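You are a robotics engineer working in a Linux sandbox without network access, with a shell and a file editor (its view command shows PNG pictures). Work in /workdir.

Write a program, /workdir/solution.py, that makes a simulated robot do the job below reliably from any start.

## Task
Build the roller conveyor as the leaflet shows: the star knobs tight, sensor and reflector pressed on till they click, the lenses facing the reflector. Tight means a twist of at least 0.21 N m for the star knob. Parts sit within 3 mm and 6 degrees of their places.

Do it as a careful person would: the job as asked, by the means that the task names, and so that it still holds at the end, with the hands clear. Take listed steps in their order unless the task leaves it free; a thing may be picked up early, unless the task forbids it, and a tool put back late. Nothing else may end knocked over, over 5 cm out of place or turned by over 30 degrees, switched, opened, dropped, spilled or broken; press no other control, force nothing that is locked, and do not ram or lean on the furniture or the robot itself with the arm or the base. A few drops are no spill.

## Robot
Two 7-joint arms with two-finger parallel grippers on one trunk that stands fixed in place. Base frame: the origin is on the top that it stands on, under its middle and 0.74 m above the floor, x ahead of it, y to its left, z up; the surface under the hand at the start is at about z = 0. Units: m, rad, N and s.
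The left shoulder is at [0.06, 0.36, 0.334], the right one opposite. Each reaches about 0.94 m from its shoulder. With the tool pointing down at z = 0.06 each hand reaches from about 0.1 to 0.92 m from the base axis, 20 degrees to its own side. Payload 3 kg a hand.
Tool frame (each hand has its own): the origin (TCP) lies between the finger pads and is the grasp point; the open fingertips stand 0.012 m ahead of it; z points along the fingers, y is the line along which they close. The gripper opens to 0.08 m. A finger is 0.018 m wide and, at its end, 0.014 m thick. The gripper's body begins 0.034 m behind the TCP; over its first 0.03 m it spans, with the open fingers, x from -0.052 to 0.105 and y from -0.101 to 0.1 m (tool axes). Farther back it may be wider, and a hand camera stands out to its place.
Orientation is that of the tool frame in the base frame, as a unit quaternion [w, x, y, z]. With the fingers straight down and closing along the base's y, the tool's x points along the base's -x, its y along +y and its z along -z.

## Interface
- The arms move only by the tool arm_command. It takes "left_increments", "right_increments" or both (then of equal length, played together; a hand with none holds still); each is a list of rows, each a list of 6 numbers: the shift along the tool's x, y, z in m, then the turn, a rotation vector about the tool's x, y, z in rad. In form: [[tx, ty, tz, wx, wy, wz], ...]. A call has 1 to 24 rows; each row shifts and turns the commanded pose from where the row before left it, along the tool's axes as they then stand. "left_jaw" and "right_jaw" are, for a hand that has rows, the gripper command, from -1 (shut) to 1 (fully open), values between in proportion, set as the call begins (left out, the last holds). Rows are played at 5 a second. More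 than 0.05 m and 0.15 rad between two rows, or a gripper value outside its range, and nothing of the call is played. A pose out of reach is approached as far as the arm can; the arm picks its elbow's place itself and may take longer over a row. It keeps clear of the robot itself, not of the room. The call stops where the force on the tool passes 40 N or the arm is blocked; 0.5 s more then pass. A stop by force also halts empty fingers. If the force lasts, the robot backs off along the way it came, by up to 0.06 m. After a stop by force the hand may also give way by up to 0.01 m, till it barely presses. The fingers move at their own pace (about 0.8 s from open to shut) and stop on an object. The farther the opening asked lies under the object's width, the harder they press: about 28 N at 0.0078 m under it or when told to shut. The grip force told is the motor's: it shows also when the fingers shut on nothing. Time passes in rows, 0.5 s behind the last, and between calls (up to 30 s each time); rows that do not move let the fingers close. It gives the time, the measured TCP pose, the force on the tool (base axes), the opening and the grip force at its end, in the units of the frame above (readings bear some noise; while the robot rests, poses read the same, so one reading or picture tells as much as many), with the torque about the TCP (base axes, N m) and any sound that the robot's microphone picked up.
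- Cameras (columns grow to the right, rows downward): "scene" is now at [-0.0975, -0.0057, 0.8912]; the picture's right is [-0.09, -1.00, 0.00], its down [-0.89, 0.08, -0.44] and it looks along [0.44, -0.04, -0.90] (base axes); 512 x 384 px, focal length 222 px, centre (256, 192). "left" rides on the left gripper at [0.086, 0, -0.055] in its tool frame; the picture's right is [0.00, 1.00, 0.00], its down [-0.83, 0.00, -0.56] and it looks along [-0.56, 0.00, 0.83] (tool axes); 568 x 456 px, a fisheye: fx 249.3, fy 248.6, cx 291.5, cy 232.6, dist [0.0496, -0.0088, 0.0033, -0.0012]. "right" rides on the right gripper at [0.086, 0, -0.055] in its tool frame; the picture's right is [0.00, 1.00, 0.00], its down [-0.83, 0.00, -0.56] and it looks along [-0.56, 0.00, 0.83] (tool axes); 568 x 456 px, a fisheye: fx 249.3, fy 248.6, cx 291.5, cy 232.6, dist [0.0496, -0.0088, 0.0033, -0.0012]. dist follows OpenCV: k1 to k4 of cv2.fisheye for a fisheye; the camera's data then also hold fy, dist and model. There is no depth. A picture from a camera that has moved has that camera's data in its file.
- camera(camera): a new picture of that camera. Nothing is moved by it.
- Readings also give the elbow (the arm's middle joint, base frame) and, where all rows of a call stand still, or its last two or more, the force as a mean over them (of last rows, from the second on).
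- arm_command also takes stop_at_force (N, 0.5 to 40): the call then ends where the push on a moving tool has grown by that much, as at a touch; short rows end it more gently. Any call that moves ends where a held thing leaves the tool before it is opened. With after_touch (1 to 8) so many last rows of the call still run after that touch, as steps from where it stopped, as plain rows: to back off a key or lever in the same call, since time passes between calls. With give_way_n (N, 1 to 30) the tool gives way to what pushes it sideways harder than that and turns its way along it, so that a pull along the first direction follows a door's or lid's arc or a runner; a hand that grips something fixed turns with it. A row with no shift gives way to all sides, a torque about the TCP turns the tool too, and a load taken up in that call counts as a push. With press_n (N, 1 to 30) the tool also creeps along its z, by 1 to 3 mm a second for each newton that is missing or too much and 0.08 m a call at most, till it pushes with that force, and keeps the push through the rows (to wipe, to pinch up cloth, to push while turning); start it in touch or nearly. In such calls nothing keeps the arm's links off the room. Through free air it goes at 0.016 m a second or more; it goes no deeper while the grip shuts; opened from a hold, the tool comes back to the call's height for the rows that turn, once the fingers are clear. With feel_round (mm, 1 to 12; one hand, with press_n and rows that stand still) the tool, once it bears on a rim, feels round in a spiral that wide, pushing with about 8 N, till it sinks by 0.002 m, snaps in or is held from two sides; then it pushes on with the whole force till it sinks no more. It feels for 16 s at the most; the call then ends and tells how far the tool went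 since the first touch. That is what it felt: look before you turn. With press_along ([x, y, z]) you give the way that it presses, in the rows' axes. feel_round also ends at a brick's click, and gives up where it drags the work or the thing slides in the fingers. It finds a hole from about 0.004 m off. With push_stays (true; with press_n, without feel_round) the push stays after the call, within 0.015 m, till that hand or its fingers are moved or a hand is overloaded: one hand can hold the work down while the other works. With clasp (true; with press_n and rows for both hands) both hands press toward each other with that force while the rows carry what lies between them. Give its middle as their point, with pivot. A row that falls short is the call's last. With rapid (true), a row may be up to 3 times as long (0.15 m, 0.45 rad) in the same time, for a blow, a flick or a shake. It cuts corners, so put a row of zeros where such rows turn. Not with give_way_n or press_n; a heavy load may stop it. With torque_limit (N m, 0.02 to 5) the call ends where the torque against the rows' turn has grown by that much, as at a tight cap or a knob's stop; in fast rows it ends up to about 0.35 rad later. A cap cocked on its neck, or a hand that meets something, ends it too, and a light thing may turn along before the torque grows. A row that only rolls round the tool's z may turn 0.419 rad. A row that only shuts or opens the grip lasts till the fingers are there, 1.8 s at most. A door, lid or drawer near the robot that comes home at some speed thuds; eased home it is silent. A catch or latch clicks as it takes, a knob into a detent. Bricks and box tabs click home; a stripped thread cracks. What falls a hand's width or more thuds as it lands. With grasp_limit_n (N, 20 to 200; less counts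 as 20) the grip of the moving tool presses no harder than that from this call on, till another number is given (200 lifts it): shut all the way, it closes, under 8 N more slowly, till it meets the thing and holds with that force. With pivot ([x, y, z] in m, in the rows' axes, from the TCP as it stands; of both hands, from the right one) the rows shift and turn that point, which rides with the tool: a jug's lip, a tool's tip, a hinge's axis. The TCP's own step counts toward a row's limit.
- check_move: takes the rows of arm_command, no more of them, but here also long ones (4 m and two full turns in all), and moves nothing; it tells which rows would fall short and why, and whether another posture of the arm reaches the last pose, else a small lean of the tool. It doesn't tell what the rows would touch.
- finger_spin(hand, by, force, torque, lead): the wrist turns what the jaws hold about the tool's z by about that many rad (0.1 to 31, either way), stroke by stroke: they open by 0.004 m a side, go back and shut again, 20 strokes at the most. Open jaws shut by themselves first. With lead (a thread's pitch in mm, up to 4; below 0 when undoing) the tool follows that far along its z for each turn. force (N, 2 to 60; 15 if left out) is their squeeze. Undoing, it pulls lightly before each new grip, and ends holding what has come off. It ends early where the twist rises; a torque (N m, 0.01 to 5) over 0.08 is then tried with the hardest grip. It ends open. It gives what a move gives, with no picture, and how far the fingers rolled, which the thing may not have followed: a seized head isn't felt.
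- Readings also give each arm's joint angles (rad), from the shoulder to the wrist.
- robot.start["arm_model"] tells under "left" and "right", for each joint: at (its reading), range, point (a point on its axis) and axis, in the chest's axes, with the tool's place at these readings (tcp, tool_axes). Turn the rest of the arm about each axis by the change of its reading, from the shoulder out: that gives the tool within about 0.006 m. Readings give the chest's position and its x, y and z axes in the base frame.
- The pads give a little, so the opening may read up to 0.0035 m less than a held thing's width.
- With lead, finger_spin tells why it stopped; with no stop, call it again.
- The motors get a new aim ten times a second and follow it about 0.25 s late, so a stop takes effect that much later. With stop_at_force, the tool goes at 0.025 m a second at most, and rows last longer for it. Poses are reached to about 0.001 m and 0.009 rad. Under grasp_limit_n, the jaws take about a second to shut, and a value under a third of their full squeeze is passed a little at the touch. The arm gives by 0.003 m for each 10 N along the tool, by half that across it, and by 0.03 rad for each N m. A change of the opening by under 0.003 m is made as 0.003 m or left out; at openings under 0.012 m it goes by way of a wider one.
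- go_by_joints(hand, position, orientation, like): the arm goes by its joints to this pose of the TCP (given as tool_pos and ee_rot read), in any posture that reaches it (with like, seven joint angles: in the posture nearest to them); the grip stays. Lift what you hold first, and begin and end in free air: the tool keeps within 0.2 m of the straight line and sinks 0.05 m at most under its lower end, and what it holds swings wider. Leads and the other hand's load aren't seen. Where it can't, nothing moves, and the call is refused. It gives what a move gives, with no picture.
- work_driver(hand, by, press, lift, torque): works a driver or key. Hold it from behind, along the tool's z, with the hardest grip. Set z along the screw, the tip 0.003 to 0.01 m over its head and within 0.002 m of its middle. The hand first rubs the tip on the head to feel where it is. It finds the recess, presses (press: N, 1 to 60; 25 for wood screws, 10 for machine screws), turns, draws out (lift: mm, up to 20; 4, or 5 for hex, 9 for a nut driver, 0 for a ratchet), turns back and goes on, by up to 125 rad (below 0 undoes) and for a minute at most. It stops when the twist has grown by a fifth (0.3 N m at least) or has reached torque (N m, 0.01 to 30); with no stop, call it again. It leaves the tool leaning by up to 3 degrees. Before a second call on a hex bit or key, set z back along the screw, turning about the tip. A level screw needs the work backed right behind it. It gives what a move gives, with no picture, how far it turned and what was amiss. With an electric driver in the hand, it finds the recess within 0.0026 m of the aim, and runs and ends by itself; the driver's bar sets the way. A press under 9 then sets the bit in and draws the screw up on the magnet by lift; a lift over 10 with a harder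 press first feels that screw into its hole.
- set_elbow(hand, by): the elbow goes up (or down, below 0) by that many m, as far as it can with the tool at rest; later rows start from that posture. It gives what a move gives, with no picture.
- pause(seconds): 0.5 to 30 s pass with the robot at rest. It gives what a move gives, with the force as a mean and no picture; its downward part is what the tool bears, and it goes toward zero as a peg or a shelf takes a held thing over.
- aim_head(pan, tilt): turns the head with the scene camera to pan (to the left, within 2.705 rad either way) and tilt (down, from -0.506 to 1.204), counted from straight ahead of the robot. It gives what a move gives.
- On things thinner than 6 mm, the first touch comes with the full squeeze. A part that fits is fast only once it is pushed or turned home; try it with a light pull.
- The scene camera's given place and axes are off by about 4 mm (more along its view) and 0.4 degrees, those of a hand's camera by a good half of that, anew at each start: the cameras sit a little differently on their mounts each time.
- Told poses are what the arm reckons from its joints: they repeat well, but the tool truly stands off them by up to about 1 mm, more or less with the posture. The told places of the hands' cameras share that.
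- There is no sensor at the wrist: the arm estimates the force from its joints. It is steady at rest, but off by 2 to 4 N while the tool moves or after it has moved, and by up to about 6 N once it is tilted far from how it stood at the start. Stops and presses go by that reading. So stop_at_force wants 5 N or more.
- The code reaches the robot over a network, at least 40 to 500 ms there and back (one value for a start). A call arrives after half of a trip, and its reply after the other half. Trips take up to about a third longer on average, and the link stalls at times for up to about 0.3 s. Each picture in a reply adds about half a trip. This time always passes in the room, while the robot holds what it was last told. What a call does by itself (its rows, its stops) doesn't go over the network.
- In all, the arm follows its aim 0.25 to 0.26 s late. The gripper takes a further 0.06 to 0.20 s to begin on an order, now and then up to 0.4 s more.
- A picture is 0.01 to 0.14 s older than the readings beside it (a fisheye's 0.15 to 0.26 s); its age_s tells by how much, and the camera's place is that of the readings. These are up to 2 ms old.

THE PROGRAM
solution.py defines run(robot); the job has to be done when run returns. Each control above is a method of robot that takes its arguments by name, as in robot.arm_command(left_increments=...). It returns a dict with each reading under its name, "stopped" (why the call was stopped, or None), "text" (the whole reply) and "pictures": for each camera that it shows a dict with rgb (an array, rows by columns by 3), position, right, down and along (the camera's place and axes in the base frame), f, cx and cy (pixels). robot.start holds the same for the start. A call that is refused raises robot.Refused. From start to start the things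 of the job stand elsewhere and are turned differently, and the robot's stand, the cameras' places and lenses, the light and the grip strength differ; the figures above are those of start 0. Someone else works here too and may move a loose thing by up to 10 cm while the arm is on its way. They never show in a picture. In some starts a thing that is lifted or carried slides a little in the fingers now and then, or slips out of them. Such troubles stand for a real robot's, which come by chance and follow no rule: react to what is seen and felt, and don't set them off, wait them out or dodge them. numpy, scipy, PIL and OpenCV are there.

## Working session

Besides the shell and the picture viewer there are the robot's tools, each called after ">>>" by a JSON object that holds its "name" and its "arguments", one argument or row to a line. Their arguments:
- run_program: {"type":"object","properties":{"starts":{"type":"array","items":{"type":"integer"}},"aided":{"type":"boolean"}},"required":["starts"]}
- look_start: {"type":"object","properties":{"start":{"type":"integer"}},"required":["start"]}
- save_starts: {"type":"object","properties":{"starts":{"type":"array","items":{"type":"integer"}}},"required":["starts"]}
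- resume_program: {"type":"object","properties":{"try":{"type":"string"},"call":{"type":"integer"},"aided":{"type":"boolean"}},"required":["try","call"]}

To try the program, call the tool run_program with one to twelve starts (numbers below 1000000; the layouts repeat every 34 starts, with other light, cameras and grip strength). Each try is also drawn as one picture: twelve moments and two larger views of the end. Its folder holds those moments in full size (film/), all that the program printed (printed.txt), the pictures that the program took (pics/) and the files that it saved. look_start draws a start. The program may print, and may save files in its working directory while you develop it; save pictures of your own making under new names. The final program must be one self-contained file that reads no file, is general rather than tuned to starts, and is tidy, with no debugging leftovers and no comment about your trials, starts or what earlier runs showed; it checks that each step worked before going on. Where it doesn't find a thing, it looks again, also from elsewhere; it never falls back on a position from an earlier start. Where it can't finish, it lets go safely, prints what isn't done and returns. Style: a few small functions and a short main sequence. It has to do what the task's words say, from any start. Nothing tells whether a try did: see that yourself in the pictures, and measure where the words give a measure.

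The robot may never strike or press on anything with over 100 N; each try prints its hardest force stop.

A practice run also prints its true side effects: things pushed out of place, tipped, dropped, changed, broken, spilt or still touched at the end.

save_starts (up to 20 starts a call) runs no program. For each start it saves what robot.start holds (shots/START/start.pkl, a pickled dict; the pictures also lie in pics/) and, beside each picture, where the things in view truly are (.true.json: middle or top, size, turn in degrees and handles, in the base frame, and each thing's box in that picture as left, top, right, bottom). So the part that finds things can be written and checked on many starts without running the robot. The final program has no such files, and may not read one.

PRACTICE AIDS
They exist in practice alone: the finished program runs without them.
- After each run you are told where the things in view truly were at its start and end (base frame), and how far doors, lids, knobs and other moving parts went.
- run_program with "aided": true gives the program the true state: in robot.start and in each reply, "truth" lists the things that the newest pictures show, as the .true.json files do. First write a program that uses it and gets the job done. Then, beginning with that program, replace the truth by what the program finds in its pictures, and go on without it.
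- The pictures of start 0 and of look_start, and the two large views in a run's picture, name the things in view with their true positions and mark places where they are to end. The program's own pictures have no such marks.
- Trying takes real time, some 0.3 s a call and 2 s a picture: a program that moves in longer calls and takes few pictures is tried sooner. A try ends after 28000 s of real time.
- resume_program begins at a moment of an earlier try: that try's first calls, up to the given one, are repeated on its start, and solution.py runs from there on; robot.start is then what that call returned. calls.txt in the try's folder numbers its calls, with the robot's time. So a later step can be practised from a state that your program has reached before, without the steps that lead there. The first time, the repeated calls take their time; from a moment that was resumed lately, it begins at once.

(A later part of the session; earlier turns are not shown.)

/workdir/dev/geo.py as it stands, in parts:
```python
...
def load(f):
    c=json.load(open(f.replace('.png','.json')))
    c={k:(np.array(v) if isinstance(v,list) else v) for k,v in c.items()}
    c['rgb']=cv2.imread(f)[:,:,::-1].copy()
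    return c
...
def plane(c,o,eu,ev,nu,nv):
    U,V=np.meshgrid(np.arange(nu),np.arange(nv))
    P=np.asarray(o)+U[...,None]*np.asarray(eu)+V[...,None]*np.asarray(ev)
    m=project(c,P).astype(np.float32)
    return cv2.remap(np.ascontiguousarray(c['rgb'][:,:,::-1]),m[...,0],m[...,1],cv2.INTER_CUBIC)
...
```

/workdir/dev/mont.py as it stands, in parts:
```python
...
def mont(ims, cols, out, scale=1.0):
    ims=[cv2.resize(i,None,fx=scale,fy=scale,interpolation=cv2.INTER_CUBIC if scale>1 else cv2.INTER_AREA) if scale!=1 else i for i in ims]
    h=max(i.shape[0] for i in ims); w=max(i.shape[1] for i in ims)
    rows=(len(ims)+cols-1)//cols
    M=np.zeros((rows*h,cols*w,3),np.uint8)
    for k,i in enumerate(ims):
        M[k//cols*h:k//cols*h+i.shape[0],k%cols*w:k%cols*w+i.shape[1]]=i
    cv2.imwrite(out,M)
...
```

>>> {"name": "run_program", "arguments": {
  "starts": [0]
}}

```text
start 0: the program ran to its end; ended at 54 s after 46 calls; force stops 0; side effects: none; picture: runs/005_start0/film.png
truly, at the start (base frame, m): drive roller middle [0.452, 0.284, 0.02], turned -62.0 degrees; steel roller middle [0.412, 0.262, 0.02], turned -62.0 degrees; steel roller middle [0.493, 0.306, 0.02], turned -62.0 degrees; steel roller middle [0.533, 0.328, 0.02], turned -62.0 degrees; steel roller middle [0.435, -0.38, 0.02], turned -90.0 degrees; steel roller middle [0.481, -0.38, 0.02], turned -90.0 degrees; steel roller middle [0.527, -0.38, 0.02], turned -90.0 degrees; side guide middle [0.165, 0.005, 0.008], turned -86.0 degrees; side guide middle [0.237, -0.037, 0.008], turned -83.0 degrees; end stop middle [0.207, -0.309, 0.023], turned 12.0 degrees; star knob middle [0.314, 0.236, 0.012], turned -71.0 degrees; star knob middle [0.33, -0.26, 0.011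], turned -60.0 degrees; star knob middle [0.315, 0.162, 0.012], turned -60.0 degrees; star knob middle [0.282, -0.39, 0.012], turned -113.0 degrees; light sensor middle [0.332, -0.354, 0.018], turned -112.0 degrees; reflector middle [0.176, 0.26, 0.018], turned -100.0 degrees
truly, at the end (base frame, m): drive roller middle [0.452, 0.284, 0.02], turned -62.0 degrees; steel roller middle [0.412, 0.262, 0.02], turned -62.0 degrees; steel roller middle [0.493, 0.306, 0.02], turned -62.0 degrees; steel roller middle [0.533, 0.328, 0.02], turned -62.0 degrees; steel roller middle [0.435, -0.38, 0.02], turned -90.0 degrees; steel roller middle [0.481, -0.38, 0.02], turned -90.0 degrees; steel roller middle [0.527, -0.38, 0.02], turned -90.0 degrees; side guide middle [0.165, 0.005, 0.008], turned -86.0 degrees; side guide middle [0.237, -0.037, 0.008], turned -83.0 degrees; end stop middle [0.207, -0.309, 0.023], turned 12.0 degrees; star knob middle [0.314, 0.236, 0.012], turned -71.0 degrees; star knob middle [0.33, -0.26, 0.011], turned -60.0 degrees; star knob middle [0.315, 0.162, 0.012], turned -60.0 degrees; star knob middle [0.282, -0.39, 0.012], turned -113.0 degrees; light sensor middle [0.332, -0.354, 0.018], turned -112.0 degrees; reflector middle [0.176, 0.26, 0.018], turned -100.0 degrees
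8 0.0024 0.5624]
[0.3338 0.0503 0.2149] [-0.0026  1.     -0.0005] [0.8268 0.0024 0.5625]
left move [0.42 0.15 0.25] err [ 0.1 -0.2  0.3] [-0.23 -0.11  0.11] F [-1.2, 1.4, -1.8] None t 37.9 [] [0.241, -0.29, 0.29, 2.604, 0.117, 0.815, 0.442]
want [ 0.7055 -0.0108  0.0055  2.4628  0.0002  0.6895  0.7109] 4.992812973698503e-16
got [ 0.632 -0.01   0.079  2.461  0.002  0.691  0.707] [0.4204, 0.0501, 0.2002] 39.5 None ['stopped', 'text', 'time', 'chest position', 'chest axes', 'head pan, tilt', 'pictures']
want [ 0.2208 -0.0121  0.4907  2.4627  0.0092  0.6895  1.2044] 1.096015515341119e-15
got [ 0.623 -0.01   0.089  2.463  0.     0.689  1.211] [0.4204, 0.05, 0.2003] 41.2 None ['stopped', 'text', 'time', 'chest position', 'chest axes', 'head pan, tilt', 'pictures']
want [-0.4453 -1.6779  0.208   2.9869  0.2118  1.4343 -0.529 ] 0.484644999882073
got [ 0.733 -0.393 -0.979  2.889  2.519 -0.571 -2.805] [0.2298, 0.4499, 0.1497] 47.5 None ['stopped', 'text', 'time', 'chest position', 'chest axes', 'head pan, tilt', 'pictures']
want [ 0.7055 -0.0108  0.0055  2.4628  0.0002  0.6895  0.7109] 4.992812973698503e-16
got [ 0.723 -0.01  -0.01   2.461  0.     0.689  0.709] [0.4202, 0.0497, 0.2003] 53.5 None ['stopped', 'text', 'time', 'chest position', 'chest axes', 'head pan, tilt', 'pictures']
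time: 53.5
left_tool_pos: [0.4202, 0.0497, 0.2003]
left_ee_rot: [0.0, 0.001, 1.0, 0.0]
left_force: [0.0, 1.8, -1.1]
left_ft_torque: [-0.12, 0.03, 0.05]
left_width: 0.08
left_finger_force: 0.0
left_joint angles: [0.723, -0.01, -0.01, 2.461, 0.0, 0.689, 0.709]
left_elbow: [0.12, 0.3079, 0.651]
right_tool_pos: [0.4513, -0.4499, 0.3501]
right_ee_rot: [0.0, 0.001, 1.0, 0.0]
right_force: [-1.3, -2.0, -1.3]
right_ft_torque: [0.08, -0.06, -0.32]
right_width: 0.08
right_finger_force: 0.1
right_joint angles: [-0.007, -0.473, -0.199, 2.492, -0.101, 1.115, -0.14]
right_elbow: [-0.0118, -0.3759, 0.652]
chest position: [-0.0, 0.0, 0.3339]
chest axes: [[1.0, 0.0, 0.0], [0.0, 1.0, 0.0], [0.0, 0.0, 1.0]]
head pan, tilt: [-0.091, 1.114]
{'stopped': None, 'text': 'left hand would fall short: row 2 (row 2: joint 4 at its end (1 is at the shoulder); short by 0.207 m and 0.0 rad; no clear posture reaches the last pose from here)', 'left hand would fall short': 'row 2 (row 2: joint 4 at its end (1 is at the shoulder); short by 0.207 m and 0.0 rad; no clear posture reaches the last pose from here)', 'pictures': {}}
{'stopped': None, 'text': 'every row is in reach', 'every row is in reach': '', 'pictures': {}}
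```

```bash
cd /workdir; cut -c1-900 $(ls -d runs/* | tail -1)/printed.txt | grep -v '^right_\|^chest'
```

```text
right move [ 0.45 -0.45  0.35] err [ 1.3 -0.1  0.2] [0. 0. 0.] F [0.9, 1.6, -0.6] None t 3.0 [] [-0.007, -0.473, -0.201, 2.492, -0.101, 1.115, -0.14]
left move [0.42 0.05 0.16] err [-0.6  0.1  0.9] [0.23 0.   0.11] F [-0.8, 0.3, -0.4] None t 4.9 [] [0.307, 0.084, 0.4, 2.48, -0.065, 0.588, 0.761]
pause [-0.4  0.2  0.7] [0.     0.     0.1146] [-1.3, 0.6, -0.2] 6.0
pause [-0.4  0.2  0.7] [0.     0.     0.1146] [-1.4, 0.6, -0.2] 7.2
pause [-0.4  0.2  0.7] [0.     0.     0.1146] [-1.2, 0.5, -0.2] 8.4
zero [-0.4  0.2  0.7] [0.     0.     0.1146] [-1.2, 0.4, -0.1] 9.3
zero [-0.4  0.2  0.7] [0.     0.     0.1146] [-1.3, 0.6, -0.1] 10.2
zero [-0.4  0.2  0.7] [0.     0.     0.1146] [-1.3, 0.4, -0.2] 11.1
y 0.0003 [-0.4  0.2  0.7] [0.     0.     0.1146] [-1.4, 0.5, -0.1] 11.9
y 0.0003 [-0.2  1.4  0.6] [0.     0.     0.1146] [-0.4, 2.0, -2.2] 12.8
y 0.0003 [-0.2  1.3  0.5] [0.     0.     0.1146] [-0.3, 1.9, -2.2] 13.7
y 0.0003 [-0.2  1.3  0.5] [0.     0.     0.1146] [-0.5, 2.0, -2.1] 14.6
y 0.0003 [-0.2  1.3  0.5] [0.     0.     0.1146] [-0.4, 2.1, -2.0] 15.5
y -0.0003 [-0.2  1.3  0.5] [0.     0.     0.1146] [-0.5, 1.9, -2.1] 16.4
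y -0.0003 [-0.2  1.3  0.5] [0.     0.     0.1146] [-0.4, 2.0, -2.0] 17.2
y -0.0003 [-0.2  1.3  0.5] [0.     0.     0.1146] [-0.4, 2.1, -2.1] 18.1
y -0.0003 [-0.4  0.2  0.5] [0.1146 0.     0.1146] [-2.3, 1.5, -1.5] 19.0
y -0.0003 [-0.3  0.2  0.5] [0.     0.     0.1146] [-2.2, 1.5, -1.4] 19.9
y 0.001 [-0.4  1.4  0.6] [0.     0.     0.1146] [-2.0, 1.8, -1.4] 20.8
y 0.001 [-0.3  2.3  0.6] [0.     0.     0.1146] [-1.8, 1.2, -0.9] 21.6
y 0.001 [0.  3.4 0.5] [0.     0.     0.1146] [-1.7, 0.2, -1.5] 22.5
y -0.001 [-0.1  2.2  0.7] [0.1146 0.     0.1146] [-2.1, -0.6, -0.2] 23.4
y -0.001 [-0.4  1.2  0.3] [0.1146 0.     0.1146] [-1.6, 0.7, 0.3] 24.3
y -0.001 [-0.3  0.6  0.4] [0.1146 0.     0.1146] [-2.8, 0.7, -1.0] 25.2
y 0.005 [0.  5.6 0.2] [0.     0.     0.1146] [0.3, -1.3, 0.8] 26.1
y -0.005 [-0.5  0.3  0.3] [0.1146 0.     0.1146] [-1.4, 0.1, 0.1] 27.0
rz 0.002 [-0.4  0.4  0.3] [0.     0.     0.1146] [-1.5, 0.3, 0.1] 27.8
rz 0.002 [-0.4  0.4  0.3] [ 0.      0.     -0.3438] [-1.3, 1.9, -0.7] 28.7
rz 0.002 [-0.4  0.4  0.3] [ 0.      0.     -0.3438] [-1.3, 1.9, -0.7] 29.6
rz 0.002 [-0.4  0.4  0.3] [ 0.      0.     -0.3438] [-1.3, 1.9, -0.6] 30.5
rz 0.002 [-0.4  0.4  0.3] [ 0.      0.     -0.3438] [-1.5, 1.8, -0.8] 31.4
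rz -0.002 [-0.4  0.4  0.3] [ 0.      0.     -0.3438] [-1.4, 1.9, -0.6] 32.3
rz -0.002 [-0.4  0.4  0.3] [ 0.      0.     -0.3438] [-1.2, 1.9, -0.7] 33.1
rz -0.002 [-0.4  0.4  0.3] [ 0.      0.     -0.3438] [-1.3, 2.0, -0.7] 34.0
rz -0.002 [-0.4  0.4  0.3] [ 0.      0.     -0.3438] [-1.5, 1.9, -0.6] 34.9
rz -0.002 [-0.4  0.4  0.3] [0.     0.     0.1146] [-1.9, 0.7, 1.0] 35.8
[0.3338 0.0503 0.2149] [-0.0026  1.     -0.0005] [0.8268 0.0025 0.5624]
[0.3338 0.0503 0.2149] [-0.0025  1.     -0.0005] [0.8268 0.0024 0.5624]
[0.3338 0.0503 0.2149] [-0.0026  1.     -0.0005] [0.8268 0.0024 0.5625]
left move [0.42 0.15 0.25] err [ 0.1 -0.2  0.3] [-0.23 -0.11  0.11] F [-1.2, 1.4, -1.8] None t 37.9 [] [0.241, -0.29, 0.29, 2.604, 0.117, 0.815, 0.442]
want [ 0.7055 -0.0108  0.0055  2.4628  0.0002  0.6895  0.7109] 4.992812973698503e-16
got [ 0.632 -0.01   0.079  2.461  0.002  0.691  0.707] [0.4204, 0.0501, 0.2002] 39.5 None ['stopped', 'text', 'time', 'chest position', 'chest axes', 'head pan, tilt', 'pictures']
want [ 0.2208 -0.0121  0.4907  2.4627  0.0092  0.6895  1.2044] 1.096015515341119e-15
got [ 0.623 -0.01   0.089  2.463  0.     0.689  1.211] [0.4204, 0.05, 0.2003] 41.2 None ['stopped', 'text', 'time', 'chest position', 'chest axes', 'head pan, tilt', 'pictures']
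want [-0.4453 -1.6779  0.208   2.9869  0.2118  1.4343 -0.529 ] 0.484644999882073
got [ 0.733 -0.393 -0.979  2.889  2.519 -0.571 -2.805] [0.2298, 0.4499, 0.1497] 47.5 None ['stopped', 'text', 'time', 'chest position', 'chest axes', 'head pan, tilt', 'pictures']
want [ 0.7055 -0.0108  0.0055  2.4628  0.0002  0.6895  0.7109] 4.992812973698503e-16
got [ 0.723 -0.01  -0.01   2.461  0.     0.689  0.709] [0.4202, 0.0497, 0.2003] 53.5 None ['stopped', 'text', 'time', 'chest position', 'chest axes', 'head pan, tilt', 'pictures']
time: 53.5
left_tool_pos: [0.4202, 0.0497, 0.2003]
left_ee_rot: [0.0, 0.001, 1.0, 0.0]
left_force: [0.0, 1.8, -1.1]
left_ft_torque: [-0.12, 0.03, 0.05]
left_width: 0.08
left_finger_force: 0.0
left_joint angles: [0.723, -0.01, -0.01, 2.461, 0.0, 0.689, 0.709]
left_elbow: [0.12, 0.3079, 0.651]
head pan, tilt: [-0.091, 1.114]
{'stopped': None, 'text': 'left hand would fall short: row 2 (row 2: joint 4 at its end (1 is at the shoulder); short by 0.207 m and 0.0 rad; no clear posture reaches the last pose from here)', 'left hand would fall short': 'row 2 (row 2: joint 4 at its end (1 is at the shoulder); short by 0.207 m and 0.0 rad; no clear posture reaches the last pose from here)', 'pictures': {}}
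{'stopped': None, 'text': 'every row is in reach', 'every row is in reach': '', 'pictures': {}}
```

```bash
cd /workdir
python3 - <<'E'
import sys; sys.path.insert(0,'dev')
from geo import *; from mont import mont
S=pickle.load(open('runs/004_start0/shots.pkl','rb')); C=[r['pictures'][c] for t,c,r in S]
S=pickle.load(open('runs/003_start0/shots.pkl','rb')); D=[r['pictures'][c] for t,c,r in S]
def grid(im,step=20):
    im=im.copy()
    for x in range(0,im.shape[1],step): im[::5,x]=(0,255,255) if x%(5*step)==0 else (0,0,255)
    for y in range(0,im.shape[0],step): im[y,::5]=(0,255,255) if y%(5*step)==0 else (0,0,255)
    return im
def g(im): return (255*(im/255.)**0.75).astype(np.uint8)
st=pickle.load(open('shots/0/start.pkl','rb'))['pictures']
ims=[]
ims.append(grid(g(plane(st['left'],[0.45,0.146,0.3],[0.0005,0,0],[0,0,-0.0005],640,640)),20))
ims.append(grid(g(plane(C[15],[-0.3,0.0,0.6],[0.001,0,0],[0,0,-0.001],640,640)),20))
ims.append(grid(g(plane(C[15],[-0.2,0.36,0.6],[0.001,0,0],[0,0,-0.001],640,640)),20))
from scipy.spatial.transform import Rotation as Rot
R=Rot.from_euler('z',-62,degrees=True).as_matrix()
for i,z in ((10,.022),(11,.02)):
    ims.append(grid(g(plane(C[i],np.array([.452,.284,z])+R@[-.1,.11,0],R@[.0003333,0,0],R@[0,-.0003333,0],640,640)),30))
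ims.append(grid(g(plane(D[0],[0.3,0.6,0.0],[0,-0.002,0],[-0.002,0,0],640,300)),25))
mont(ims,3,'v/a.png',1)
E
```

```text
(no output)
```

View /workdir/v/a.png

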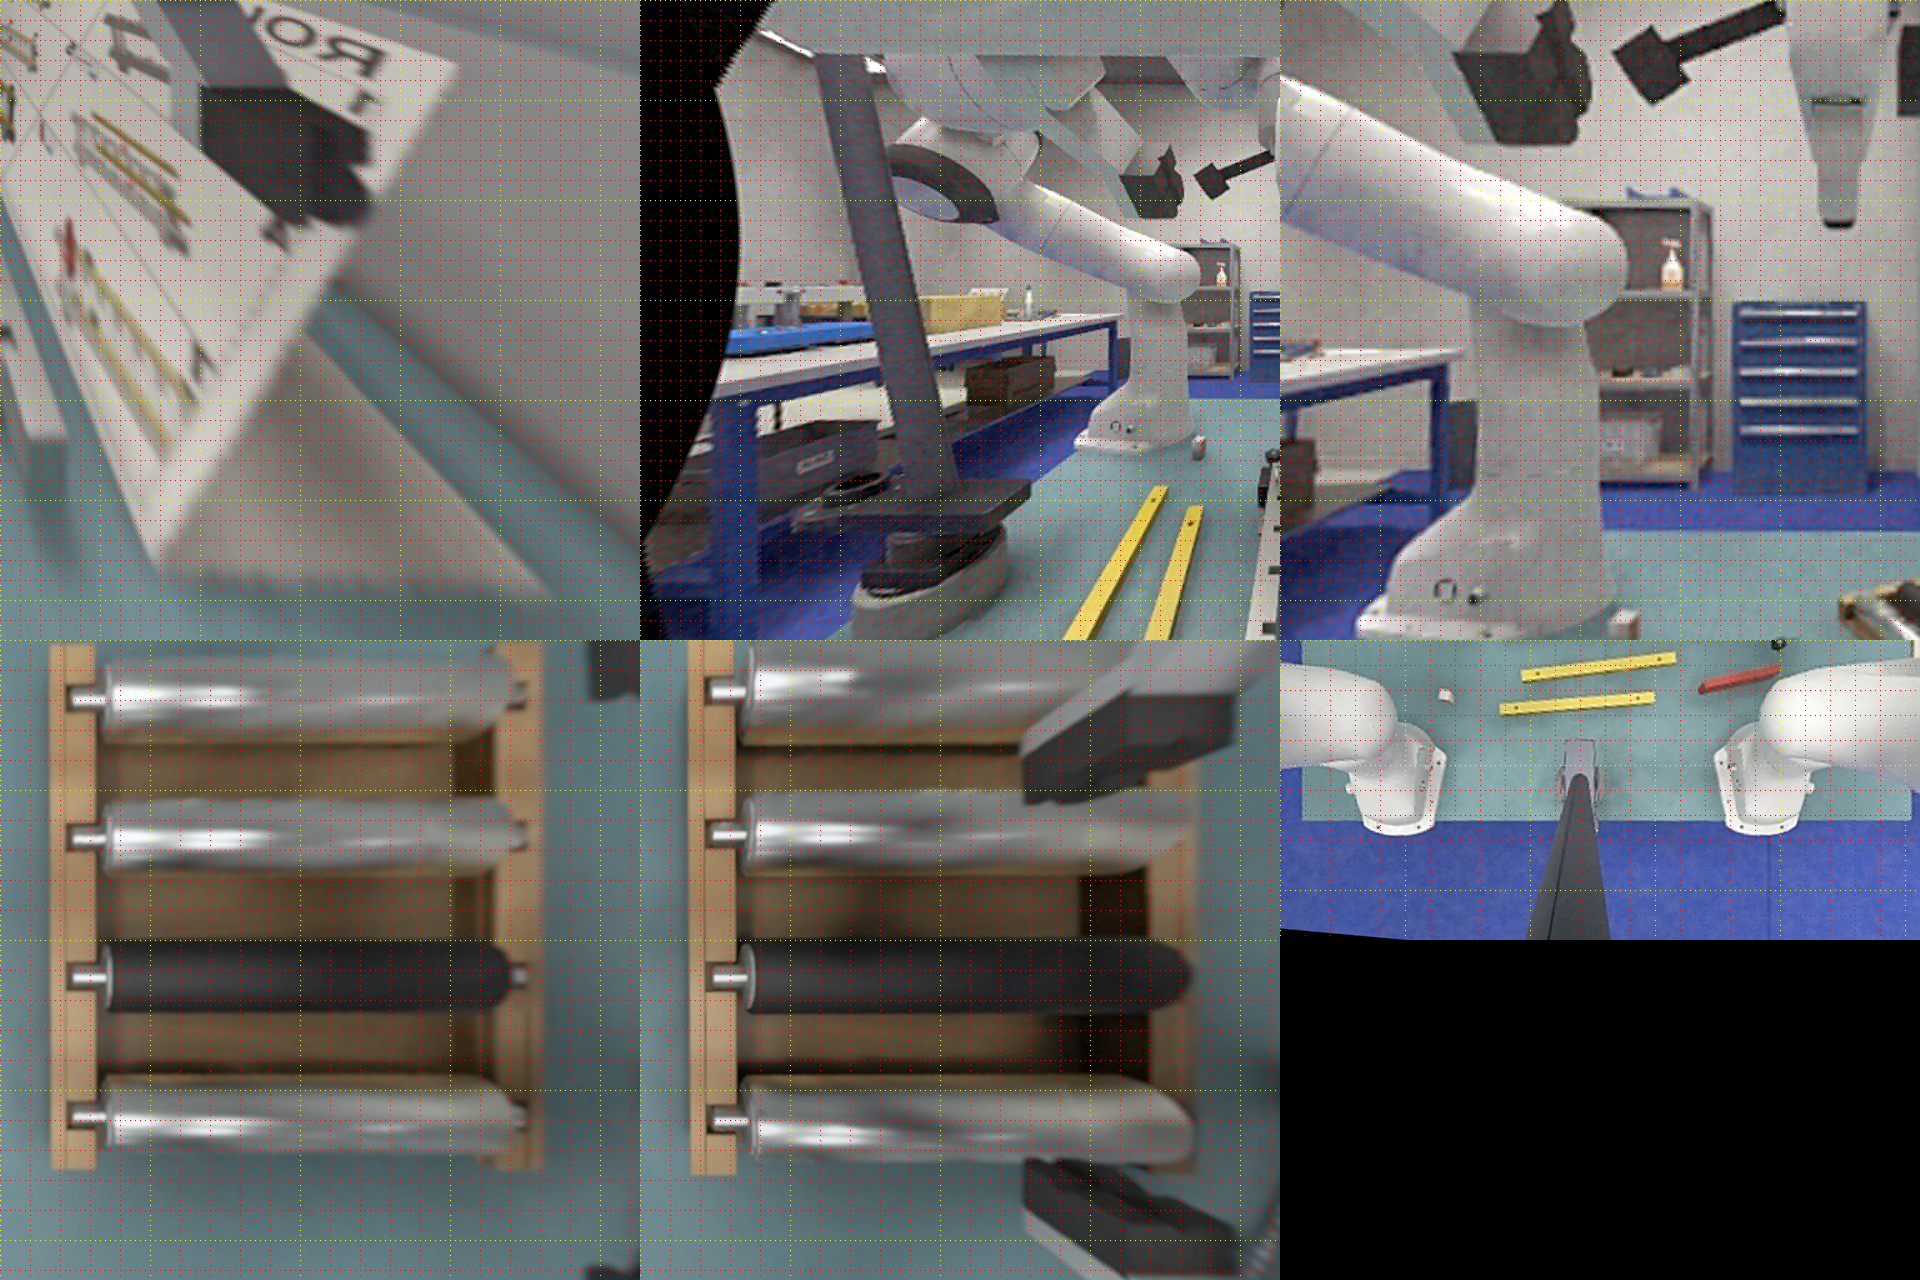

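```bash
cd /workdir; mkdir -p dev/src
cat > dev/src/1_geom.py <<'E'
"""Builds the roller conveyor of the leaflet: rollers, guides, star knobs, sensor, reflector, end stop.

Parts are found by colour and measured by fitting their edge models to the pictures. Grasps and arm
postures are planned against a box model of the table top. Each part is checked in the hand before it
is put in, and in its place afterwards. Poses are 4 x 4 matrices; lengths are in m unless marked mm.
"""
from dataclasses import dataclass, field
from itertools import product

import cv2
import numpy as np
from numpy.linalg import inv, norm
from scipy.spatial.transform import Rotation

MM = 0.001
DEG = np.pi / 180


class Trouble(Exception):
    """A step that did not work as planned."""


# ---------------------------------------------------------------- poses and boxes

def pose(position=(0, 0, 0), turn=(0, 0, 0)):
    result = np.eye(4)
    result[:3, :3] = Rotation.from_rotvec(turn).as_matrix()
    result[:3, 3] = position
    return result


def shift(x=0.0, y=0.0, z=0.0):
    result = np.eye(4)
    result[:3, 3] = x, y, z
    return result


def turn(x=0.0, y=0.0, z=0.0):
    return pose(turn=(x, y, z))


def apply(transform, points):
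    return np.asarray(points) @ transform[:3, :3].T + transform[:3, 3]


def difference(start, end):
    """The shift and the rotation vector that lead from one pose to another, in the first one's axes."""
    step = inv(start) @ end
    return np.r_[step[:3, 3], Rotation.from_matrix(step[:3, :3]).as_rotvec()]


def apart(first, second):
    return norm(first[:3, 3] - second[:3, 3])


def heading(of):
    return np.arctan2(of[1, 0], of[0, 0])


def at_height(of, z):
    return shift(z=z - of[2, 3]) @ of


def pointing_down(x, y, z, yaw=0.0):
    return shift(x, y, z) @ turn(z=yaw) @ turn(y=np.pi)


def line(waypoints, step, angle):
    """Poses along straight legs through the waypoints, at most a step and an angle apart."""
    result = [waypoints[0]]
    for start, end in zip(waypoints, waypoints[1:]):
        way = difference(start, end)
        count = int(max(norm(way[:3]) / step, norm(way[3:]) / angle)) + 1
        result += [start @ pose(way[:3] * k / count, way[3:] * k / count) for k in range(1, count + 1)]
    return np.array(result)


def boxes(*spans):
    """Boxes given as (x0, x1, y0, y1, z0, z1) in mm, each as the matrix that maps the cube +-1 onto it."""
    limits = np.array(spans, float).reshape(-1, 3, 2) * MM
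    return np.array([shift(*lim.mean(1)) @ np.diag([*abs(lim[:, 1] - lim[:, 0]) / 2, 1]) for lim in limits])


def unpack(solids):
    half = norm(solids[:, :3, :3], axis=1)
    return solids[:, :3, 3], solids[:, :3, :3] / half[:, None], half


def point_gaps(points, solids):
    """The distance of each point from the nearest box."""
    centre, axes, half = unpack(solids)
    local = np.einsum('...mi,mij->...mj', points[..., None, :] - centre, axes)
    return norm(np.maximum(abs(local) - half, 0), axis=-1).min(-1)


def gap(first, second, far=0.03):
    """The least gap between two sets of boxes by separating axes: below 0 where they overlap, `far` at most."""
    first = first.reshape(-1, 4, 4)
    (centre_a, axes_a, half_a), (centre_b, axes_b, half_b) = unpack(first), unpack(second)
    extent_a, extent_b = abs(first[:, :3, :3]).sum(2), abs(second[:, :3, :3]).sum(2)
    near = abs(centre_a[:, None] - centre_b) - extent_a[:, None] - extent_b < far
    i, j = np.nonzero(near.all(2))
    if not len(i):
        return far
    rows_a, rows_b = axes_a[i].transpose(0, 2, 1), axes_b[j].transpose(0, 2, 1)
    axes = np.concatenate([rows_a, rows_b, np.cross(rows_a[:, :, None], rows_b[:, None]).reshape(-1, 9, 3)], 1)
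    axes /= np.maximum(norm(axes, axis=2, keepdims=True), 1e-9)
    spread = abs(axes @ first[i, :3, :3]).sum(2) + abs(axes @ second[j, :3, :3]).sum(2)
    gaps = abs(axes @ (centre_a[i] - centre_b[j])[..., None])[..., 0] - spread
    return min(far, np.where(spread > 1e-6, gaps, -np.inf).max(1).min())


def hidden(eye, points, solids):
    """Tells for each point whether a box lies between it and the eye."""
    inward = inv(solids)
    start = inward[:, :3, :3] @ eye + inward[:, :3, 3]
    way = (points - eye) @ inward[:, :3, :3].transpose(0, 2, 1) + 1e-12
    low, high = (-1 - start[:, None]) / way, (1 - start[:, None]) / way
    enter, leave = np.minimum(low, high).max(2), np.maximum(low, high).min(2)
    return ((enter < leave) & (enter < 1) & (leave > 0)).any(0)


E
cat > dev/src/4_arm.py <<'E'
# ---------------------------------------------------------------- arms

OPEN = 0.08
HAND = boxes((-18, 18, -103, 103, -55, -34), (-27, 27, -104, 104, -115, -55), (-54, -26, -19, 19, -86, -40),
             (20, 90, -6, 6, -98, -64), (-45, 45, -45, 45, -200, -100))
CAMERA = pose((0.094, 0, -0.066), (0, -34 * DEG, 0)) @ boxes((-13, 13, -18, 18, -15, 15))
ROBOT_BODY = boxes((-250, 95, -35, 35, 0, 125), (-75, 75, -65, 65, 0, 80), (-250, 25, -35, 35, 0, 1000),
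                   (-100, 135, 265, 455, 0, 25), (-100, 135, -455, -265, 0, 25),
                   (-20, 125, 290, 430, 0, 400), (-20, 125, -430, -290, 0, 400))
TABLE = boxes((-500, 1500, -1500, 1500, -100, 0))


def finger_boxes(opening):
    y = opening / 2 / MM
    return boxes(*[(-x, x, side * (y + inner), side * (y + outer), low, high) for side in (1, -1)
                   for x, inner, outer, low, high in ((9, 0, 15, -7, 12), (10, 7, 20, -17, -7), (11, 7, 27, -34, -17))])


def hand_boxes(opening):
    return np.concatenate([finger_boxes(opening), HAND, CAMERA])


class Arm:
    """One arm: its kinematics, its commanded pose and its camera's mount."""

    def __init__(self, cell, name):
        self.cell, self.name, self.side = cell, name, 1 if name == 'left' else -1
        model = cell.robot.start['arm_model'][name]
        chest = np.array(cell.robot.start['chest position'])
        self.zero, (self.low, self.high) = np.array(model['at']), np.array(model['range']).T
        self.points = np.array(model['point']) + chest
        self.axes = np.array(model['axis']) / norm(model['axis'], axis=1)[:, None]
        self.twists = np.zeros((7, 4, 4))
        self.twists[:, :3, :3] = np.cross(np.eye(3), self.axes[:, None])
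        self.twists[:, :3, 3] = np.cross(self.points, self.axes)
        self.tool = shift(*(model['tcp'] + chest))
        self.tool[:3, :3] = Rotation.from_matrix(np.array(model['tool_axes']).T).as_matrix()
        self.aim, self.agreed = self.pose, 1
        self.opening, self.held, self.grip = OPEN, None, None
        self.told_mount = self.mount = None

    def reading(self, key):
        return np.array(self.cell.state[f'{self.name}_{key}'])

    @property
    def pose(self):
        return pose(self.reading('tool_pos'), Rotation.from_quat(np.roll(self.reading('ee_rot'), -1)).as_rotvec())

    @property
    def joints(self):
        return self.reading('joint angles')

    def chain(self, joints):
        """For rows of joint angles: the tool poses, and a point on and the direction of each joint's axis."""
        moved, points, axes = np.tile(np.eye(4), (len(joints), 1, 1)), [], []
        for twist, point, axis, angle in zip(self.twists, self.points, self.axes, (joints - self.zero).T):
            points.append(moved[:, :3, :3] @ point + moved[:, :3, 3])
            axes.append(moved[:, :3, :3] @ axis)
            angle = angle[:, None, None]
            moved = moved @ (np.eye(4) + np.sin(angle) * twist + (1 - np.cos(angle)) * (twist @ twist))
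        return moved @ self.tool, np.stack(points, 1), np.stack(axes, 1)

    def step_toward(self, joints, goal, damping):
        """One least-squares step of the joints toward a tool pose, and how far off they were."""
        tools, points, axes = self.chain(joints)
        spin = Rotation.from_matrix(goal[:3, :3] @ tools[:, :3, :3].transpose(0, 2, 1)).as_rotvec()
        error = np.c_[goal[:3, 3] - tools[:, :3, 3], spin]
        rates = np.concatenate([np.cross(axes, tools[:, None, :3, 3] - points), axes], 2)
        step = rates @ np.linalg.solve(rates.transpose(0, 2, 1) @ rates + damping * np.eye(6), error[..., None])
        return step[..., 0], norm(error, axis=1)

    def postures(self, goal):
        """Joint angles that reach a tool pose, spread over all ways of holding the elbow and the wrist."""
        low, high = np.array([[-2, -1.2, -1.8, 1.2, -2.8, -0.5, -3.5], [2, 1.2, 1.8, 3, 2.8, 1.6, 2]])
        joints = np.vstack([self.joints, np.random.default_rng(0).uniform(low, high, (150, 7))])
        for _ in range(36):
            step, error = self.step_toward(joints, goal, 2e-4)
            step /= np.maximum(1, abs(step).max(1, keepdims=True) / 0.6)
            joints = np.clip(joints + step, self.low + 0.06, self.high - 0.06)
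        return joints[error < 1e-3]

    def track(self, joints, poses):
        """The joint angles that each given posture passes through when the tool follows the poses."""
        tracks = []
        for goal in poses:
            for _ in range(2):
                joints = joints + self.step_toward(joints, goal, 1e-5)[0]
            tracks.append(joints)
        return np.stack(tracks, 1)

    def balls(self, joints):
        """The centres of balls that cover the links from the upper arm to the wrist."""
        points = self.chain(joints.reshape(-1, 7))[1]
        shoulder, upper, elbow, wrist, flange = (points[:, k] for k in (0, 2, 3, 4, 6))
        centres = [(shoulder + 2 * upper) / 3, upper, elbow, (2 * elbow + wrist) / 3, (elbow + 2 * wrist) / 3,
                   wrist, (wrist + flange) / 2]
        return np.stack(centres, 1).reshape(*joints.shape[:-1], -1, 3)

    def solids(self):
        """Boxes round the arm and its hand as they stand."""
        cube = boxes((-65, 65) * 3)[0]
        links = [shift(*centre) @ cube for centre in self.balls(self.joints)]
        return np.concatenate([links, self.pose @ hand_boxes(self.opening)])

    def strain(self, tracks):
        """How awkward each joint track is: infinite where it passes a limit or a link comes too near something."""
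        spare = np.minimum(tracks - self.low, self.high - tracks).min(1)
        room = point_gaps(self.balls(tracks), self.cell.large_obstacles(self)).min((1, 2)) - 0.075
        jumps = abs(np.diff(tracks, axis=1)).max((1, 2), initial=0)
        elbow = self.balls(tracks)[:, :, 2, 2].min(1)
        cost = ((np.maximum(0.35 - spare, 0) ** 2).sum(1) * 10 + np.maximum(0.06 - room, 0) * 20
                + np.maximum(0.6 - elbow, 0) * 6 + np.maximum(jumps - 0.2, 0) * 5)
        return np.where((spare.min(1) > 0.02) & (room > 0) & (jumps < 0.6), cost, np.inf)

    def entries(self, waypoints):
        """Postures at the first waypoint from which the tool can follow the rest, with their strain, best first."""
        joints = self.postures(waypoints[0])
        if not len(joints):
            return []
        strain = self.strain(self.track(joints, line(waypoints, 0.025, 0.15)))
        order = np.argsort(strain + 0.08 * norm(joints - self.joints, axis=1))
        return [(joints[k], strain[k]) for k in order if np.isfinite(strain[k])]

    def load(self):
        """Boxes round the hand and what it holds, in the tool's axes."""
        held = [self.grip @ self.held.kind.solids] if self.held else []
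        return np.concatenate([hand_boxes(self.opening), *held])

    def clearance(self, poses):
        return gap(poses[:, None] @ self.load(), self.cell.obstacles(self, self.held))

    def command(self, goals, step=0.04, rest=0, opening=None, **options):
        """Moves the tool on straight lines through the goals and returns the reply."""
        poses = line([self.aim, *goals], step, 0.13)
        rows = [difference(a, b).round(6).tolist() for a, b in zip(poses, poses[1:])] + [[0.0] * 6] * rest
        if opening is not None:
            self.opening = min(opening, OPEN)
            options[f'{self.name}_jaw'] = 2 * self.opening / OPEN - 1
        for first in range(0, len(rows), 24):
            reply = self.cell.do('arm_command', **{f'{self.name}_increments': rows[first:first + 24]}, **options)
            if reply['stopped']:
                break
        self.aim = poses[-1]
        self.reckon(reply['stopped'] or 'press_n' in options)
        return reply

    def reckon(self, lost):
        """Keeps the commanded pose in step with the readings, which scatter a little round it."""
        error = difference(self.aim, self.pose)
        self.agreed = 1 if lost or norm(error[:3]) > 2 * MM or norm(error[3:]) > 0.015 else min(self.agreed + 1, 6)
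        self.aim = self.aim @ pose(error[:3] / self.agreed, error[3:] / self.agreed)

    def move(self, *goals, **options):
        """A move through free air that has to arrive."""
        reply = self.command(goals, **options)
        if reply['stopped'] or (goals and apart(self.pose, goals[-1]) > 5 * MM):
            raise Trouble(f'the {self.name} hand was held up: {reply["stopped"]}')

    def in_reach(self, waypoints):
        poses = line([self.aim, *waypoints], 1, 1)
        rows = [difference(a, b).round(6).tolist() for a, b in zip(poses, poses[1:])]
        return 'every row is in reach' in self.cell.robot.check_move(**{f'{self.name}_increments': rows})['text']

    def glide(self, path, limit):
        """Goes to the start of a path on straight lines, as low as is clear, if the whole stays under a strain."""
        start, end = self.aim, path[0]
        least = min(8 * MM, self.clearance(np.array([start, end])) - MM)
        for height in (0.0, 0.14, 0.18, 0.24, 0.32):
            height = max(height, start[2, 3], end[2, 3])
            way = [at_height(start, height), at_height(end, height), end]
            if self.clearance(line([start, *way], 0.012, 0.1)) < least:
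                continue
            strain = self.strain(self.track(self.joints[None], line([start, *way, *path[1:]], 0.025, 0.15)))[0]
            if strain < limit and self.in_reach([*way, *path[1:]]):
                self.move(*way, rest=1)
                return True
        return False

    def swing(self, joints, goal):
        """Changes to a posture by the joints, if that way is clear."""
        way = np.linspace(self.joints, joints, 40)
        tools = self.chain(way)[0]
        if (self.clearance(tools) < 0.015 or point_gaps(self.balls(way), self.cell.large_obstacles(self)).min() < 0.075
                or (self.held and tools[:, 2, 2].max() > -0.5)):
            return False
        try:
            reply = self.cell.do('go_by_joints', hand=self.name, position=goal[:3, 3].tolist(), like=joints.tolist(),
                                 orientation=np.roll(Rotation.from_matrix(goal[:3, :3]).as_quat(), 1).tolist())
        except self.cell.robot.Refused:
            return False
        self.aim, self.agreed = goal, 5
        self.reckon(reply['stopped'])
        return not reply['stopped']

    def travel(self, path):
        """Brings the tool to the first pose of a path, in a posture from which it can follow the rest."""
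        if self.glide(path, 0.6):
            return
        for height in (0.2, 0.28, 0.38):
            above = at_height(path[0], max(height, path[0][2, 3]))
            entries = self.entries([above, *path])
            if not entries:
                continue
            if self.glide(path, entries[0][1] + 0.5):
                return
            if self.aim[2, 3] < height - 0.01:
                self.glide([at_height(self.aim, height)], np.inf)
            for joints, _ in entries[:12]:
                if self.swing(joints, above) and self.glide(path, np.inf):
                    return
        if not self.glide(path, np.inf):
            raise Trouble(f'the {self.name} arm finds no way to {path[0][:3, 3].round(3)}')


E
```

```text
(no output)
```

```bash
cd /workdir; cat > dev/src/2_parts.py <<'E'
# ---------------------------------------------------------------- shapes of the parts (mm)

def prism(outline, low, high, step=3.0, smooth=False, rims=(True, True)):
    """Points on the edges of an upright prism, as rows: point, direction, both face normals, smoothness."""
    corners = np.c_[outline, np.zeros(len(outline))]
    sides = np.roll(corners, -1, 0) - corners
    up = np.array([0.0, 0.0, 1.0])
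    normals = np.cross(sides, up) / norm(sides, axis=1)[:, None]
    rows = []

    def edge(start, way, first, second, soft):
        count = max(1, round(norm(way) / step))
        rows.extend([(start + way * (k + 0.5) / count) * MM, way / norm(way), first, second, [soft] * 3]
                    for k in range(count))

    for k, corner in enumerate(corners):
        if high > low:
            edge(corner + low * up, (high - low) * up, normals[k - 1], normals[k], smooth)
        for z, face, wanted in ((low, -up, rims[0]), (high, up, rims[1])):
            if wanted:
                edge(corner + z * up, sides[k], normals[k] if high > low else up, face, False)
    return np.array(rows)


def rectangle(x0, x1, y0, y1):
    return [(x0, y0), (x1, y0), (x1, y1), (x0, y1)]


def circle(radius, x=0.0, y=0.0, count=32):
    angles = np.arange(count) * 2 * np.pi / count
    return np.c_[x + radius * np.cos(angles), y + radius * np.sin(angles)]


def mark(outline, z, step=3.0):
    """The edges of a flat figure that faces up."""
    return prism(outline, z, z, step, rims=(False, True))


def moved(transform, edges):
    result = edges.copy()
    result[:, :4] = edges[:, :4] @ transform[:3, :3].T
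    result[:, 0] += transform[:3, 3]
    return result


RAIL_TOP = 0.06
RAIL_MIDDLE = 76
NOTCHES = [170 - 48 * k for k in range(7)]
STUDS = (146, -94)
PEG, SLOT = -146, -178


def frame_edges():
    """The frame, with its origin at the height of the rails' tops; y runs along them toward the drive."""
    cuts = [(y, 4.15) for y in NOTCHES] + [(SLOT, 7.35)]
    outline = [(64.8, -196.3), (86.3, -196.3), (86.3, 196.3), (64.8, 196.3)]
    outline += [p for y, w in cuts for p in ((64.8, y + w), (74.8, y + w), (74.8, y - w), (64.8, y - w))]
    rail = np.concatenate([
        mark(outline, 0, 5), prism(rectangle(64.8, 86.3, -196.3, 196.3), -38, 0, 12, rims=(True, False)),
        prism(rectangle(72, 80, PEG - 4, PEG + 4), 0, 11.2, 3, rims=(False, True)),
        *[prism(circle(3, RAIL_MIDDLE, y, 16), 16, 28, 3, True, (False, True)) for y in STUDS]])
    return np.concatenate([rail, moved(np.diag([-1.0, 1, 1, 1]), rail)])


FRAME_EDGES = frame_edges()
FRAME_SOLIDS = np.concatenate([
    boxes((-102, -87, 146, 196, -34, -4), (-87, 87, 131, 161, -60, -38), (-87, 87, -161, -131, -60, -38)),
    *[boxes((s * 65, s * 87, -196.5, 196.5, -38, 0), (s * 72, s * 80, PEG - 4, PEG + 4, 0, 11),
            *[(s * 73, s * 79, y - 3, y + 3, 0, 28) for y in STUDS],
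            *[(s * 87, s * 112, y - 15, y + 15, -60, -56) for y in (-146, 146)],
            *[(s * 95, s * 105, y - 5, y + 5, -56, -51) for y in (-146, 146)]) for s in (-1, 1)]])


E
cat > dev/src/3_vision.py <<'E'
# ---------------------------------------------------------------- pictures

class View:
    """A picture, the pose of its camera, and boxes round the hand that carried the camera."""

    def __init__(self, picture, camera, hand=np.zeros((0, 4, 4))):
        self.lens, self.camera, self.hand = picture, camera, hand
        self.image = cv2.GaussianBlur(picture['rgb'].astype(np.float32), (0, 0), 0.6)

    def pixels(self, points):
        """Where points given in the camera's axes appear."""
        lens, radius = self.lens, np.hypot(points[..., 0], points[..., 1]) + 1e-12
        angle = np.arctan2(radius, points[..., 2])
        if 'dist' in lens:
            angle = np.minimum(angle, 1.5)
            bent = angle * np.polyval([*lens['dist'][::-1], 1], angle ** 2)
        else:
            bent = np.tan(np.minimum(angle, 1.5))
        scale = np.array([lens['f'], lens.get('fy', lens['f'])])
        return points[..., :2] * (bent / radius)[..., None] * scale + (lens['cx'], lens['cy'])

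    def inside(self, pixels):
        height, width = self.image.shape[:2]
        within = (pixels > 4).all(-1) & (pixels < (width - 5, height - 5)).all(-1)
        return within & (norm(pixels - (self.lens['cx'], self.lens['cy']), axis=-1) < 280)

    def sample(self, pixels, image=None):
        pixels = pixels.astype(np.float32)
        return cv2.remap(self.image if image is None else image, pixels[..., 0], pixels[..., 1], cv2.INTER_LINEAR)

    def visible(self, edges, place, blockers):
        """The edge points that the camera can see, for a model at a place in the camera's axes."""
        eye = inv(place)[:3, 3]
        sight = eye - edges[:, 0]
        facing = np.einsum('nkj,nj->nk', edges[:, 2:4], sight) > 0
        keep = np.where(edges[:, 4, 0] > 0, facing[:, 0] != facing[:, 1], facing.any(1))
        edges = edges[keep & self.inside(self.pixels(apply(place, edges[:, 0])))]
        points = apply(self.camera @ place, edges[:, 0])
        sight = self.camera[:3, 3] - points
        points += 3 * MM * sight / norm(sight, axis=1)[:, None]
        return edges[~hidden(self.camera[:3, 3], points, np.concatenate([blockers, self.hand]))]

    def nearest_edges(self, edges, place, reach):
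        """For each model point the picture's edge beside it: its pixel, its normal and how clear it is."""
        pixels = self.pixels(apply(place, edges[:, 0]))
        along = self.pixels(apply(place, edges[:, 0] + 1e-4 * edges[:, 1])) - pixels
        along /= norm(along, axis=1)[:, None] + 1e-12
        across = along[:, ::-1] * (1, -1)
        offsets = np.arange(-reach - 1, reach + 1.1, 0.5)
        profile = sum(self.sample((pixels + k * along)[:, None] + offsets[:, None] * across[:, None])
                      for k in (-1, 0, 1)) / 3
        slope = norm(profile[:, 2:] - profile[:, :-2], axis=2)
        before, middle, after = slope[:, :-2], slope[:, 1:-1], slope[:, 2:]
        peaks = np.where((middle >= before) & (middle >= after), middle, 0)
        best = np.arange(len(pixels)), np.argmax(np.sqrt(peaks) * np.exp(-(offsets[2:-2] / reach) ** 2), 1)
        bend = np.minimum(before[best] - 2 * middle[best] + after[best], -1e-6)
        found = offsets[2:-2][best[1]] + np.clip(0.25 * (before[best] - after[best]) / bend, -0.3, 0.3)
        return pixels + found[:, None] * across, across, np.clip((peaks[best] - 2) / 7, 0, 1)


def told_camera(picture):
    axes = np.array([picture['right'], picture['down'], picture['along']]).T
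    return pose(picture['position'], Rotation.from_matrix(axes).as_rotvec())


def match(views, edges, places, spread, blockers, reaches):
    """Finds the parameters for which the model's edges fall on those of the pictures.

    places(parameters) gives the model's pose in each camera's axes, spread how far each parameter may be
    from 0. Returns the parameters and the share of visible edge points that lie on a clear edge.
    """
    spread, values, share = np.array(spread, float), np.zeros(len(spread)), 0.0

    def misses(scaled):
        return np.concatenate([((view.pixels(apply(place, points)) - targets) * normals).sum(1) for view, place,
                               (points, targets, normals, _) in zip(views, places(scaled * spread), found) if len(points)])

    for reach in reaches:
        found = []
        for view, place in zip(views, places(values * spread)):
            seen = view.visible(edges, place, blockers(view.camera @ place))
            found.append((seen[:, 0], *(view.nearest_edges(seen, place, reach) if len(seen) else ([], [], []))))
        clear = np.concatenate([entry[3] for entry in found])
        if len(clear) < 12:
            return values * spread, 0.0
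        miss = misses(values)
        rates = np.array([(misses(values + 1e-3 * unit) - miss) / 1e-3 for unit in np.eye(len(values))]).T
        for scale in np.geomspace(reach / 2, max(reach / 6, 0.35), 4):
            weights = 2 * clear / (1 + (miss / scale) ** 2)
            step = -np.linalg.solve(rates.T @ (rates * weights[:, None]) + np.eye(len(values)),
                                    rates.T @ (weights * miss) + values)
            values, miss = values + step, miss + rates @ step
        share = np.mean(clear * np.exp(-(miss / 0.9) ** 2))
    return values * spread, share


def fit(views, edges, start, spread, blockers, reaches=(4, 3, 2, 1.5)):
    """Refines a model's pose; spread is its doubt along and round its own axes, in mm and degrees."""
    cameras = [inv(view.camera) for view in views]
    values, share = match(views, edges, lambda v: [camera @ start @ pose(v[:3], v[3:]) for camera in cameras],
                          np.array(spread) * ([MM] * 3 + [DEG] * 3), blockers, reaches)
    return start @ pose(values[:3], values[3:]), share


E
cat > dev/build.sh <<'E'
#!/bin/bash
# usage: build.sh [main files...]
cd /workdir; cat dev/src/[1-4]_*.py "$@" > solution.py; python3 -m py_compile solution.py && wc -l solution.py
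E
chmod +x dev/build.sh
cat > dev/m_survey.py <<'E'
import pickle, time
class Cell:
    def __init__(self, robot):
        self.robot, self.state = robot, robot.start
        self.arms = [Arm(self, n) for n in ('left', 'right')]
        self.log = []
    def do(self, name, **kw):
        self.state = getattr(self.robot, name)(**kw)
        return self.state
    def large_obstacles(self, arm):
        other = [a for a in self.arms if a is not arm][0]
        return np.concatenate([TABLE, ROBOT_BODY, other.solids(), boxes((600, 800, -300, 400, 0, 200))])
    def obstacles(self, arm, held):
        return self.large_obstacles(arm)
    def shot(self, arm, tag):
        name = arm.name if arm else 'scene'
        r = self.robot.camera(camera=name)
        self.log.append(dict(tag=tag, name=name, pic=r['pictures'][name], tool=arm.pose if arm else None, truth=r.get('truth')))
        if arm: print(tag, (difference(arm.aim, arm.pose)*1000).round(1), arm.joints, self.state['time'])

def run(robot):
    np.set_printoptions(precision=3, suppress=True, linewidth=200)
    c = Cell(robot)
    park = lambda a: pointing_down(0.25, a.side*0.66, 0.36, a.side*0.6)
    for a in c.arms[::-1]:
        a.move(at_height(a.aim, 0.38), pointing_down(0.42, a.side*0.42, 0.38))
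        a.travel([park(a)])
    c.shot(None, 'scene')
    for a in c.arms:
        a.travel([pointing_down(0.38, 0.04+a.side*0.32, 0.28) @ turn(y=0.4)]); c.shot(a, 'side')
        ps = [pointing_down(0.38, 0.05, 0.21, y) for y in (-1.3*a.side, 0, 1.3*a.side)]
        a.travel(ps); c.shot(a, 'cal')
        for p in ps[1:]:
            a.move(p, rest=1); c.shot(a, 'cal')
        a.travel([pointing_down(0.42, 0.05, 0.24) @ turn(y=0.4)]); c.shot(a, 'mid')
        a.travel([park(a)])
    pickle.dump(c.log, open('log.pkl', 'wb'))
    print('cpu', time.process_time())
E
dev/build.sh dev/m_survey.py
```

```text
551 solution.py
```

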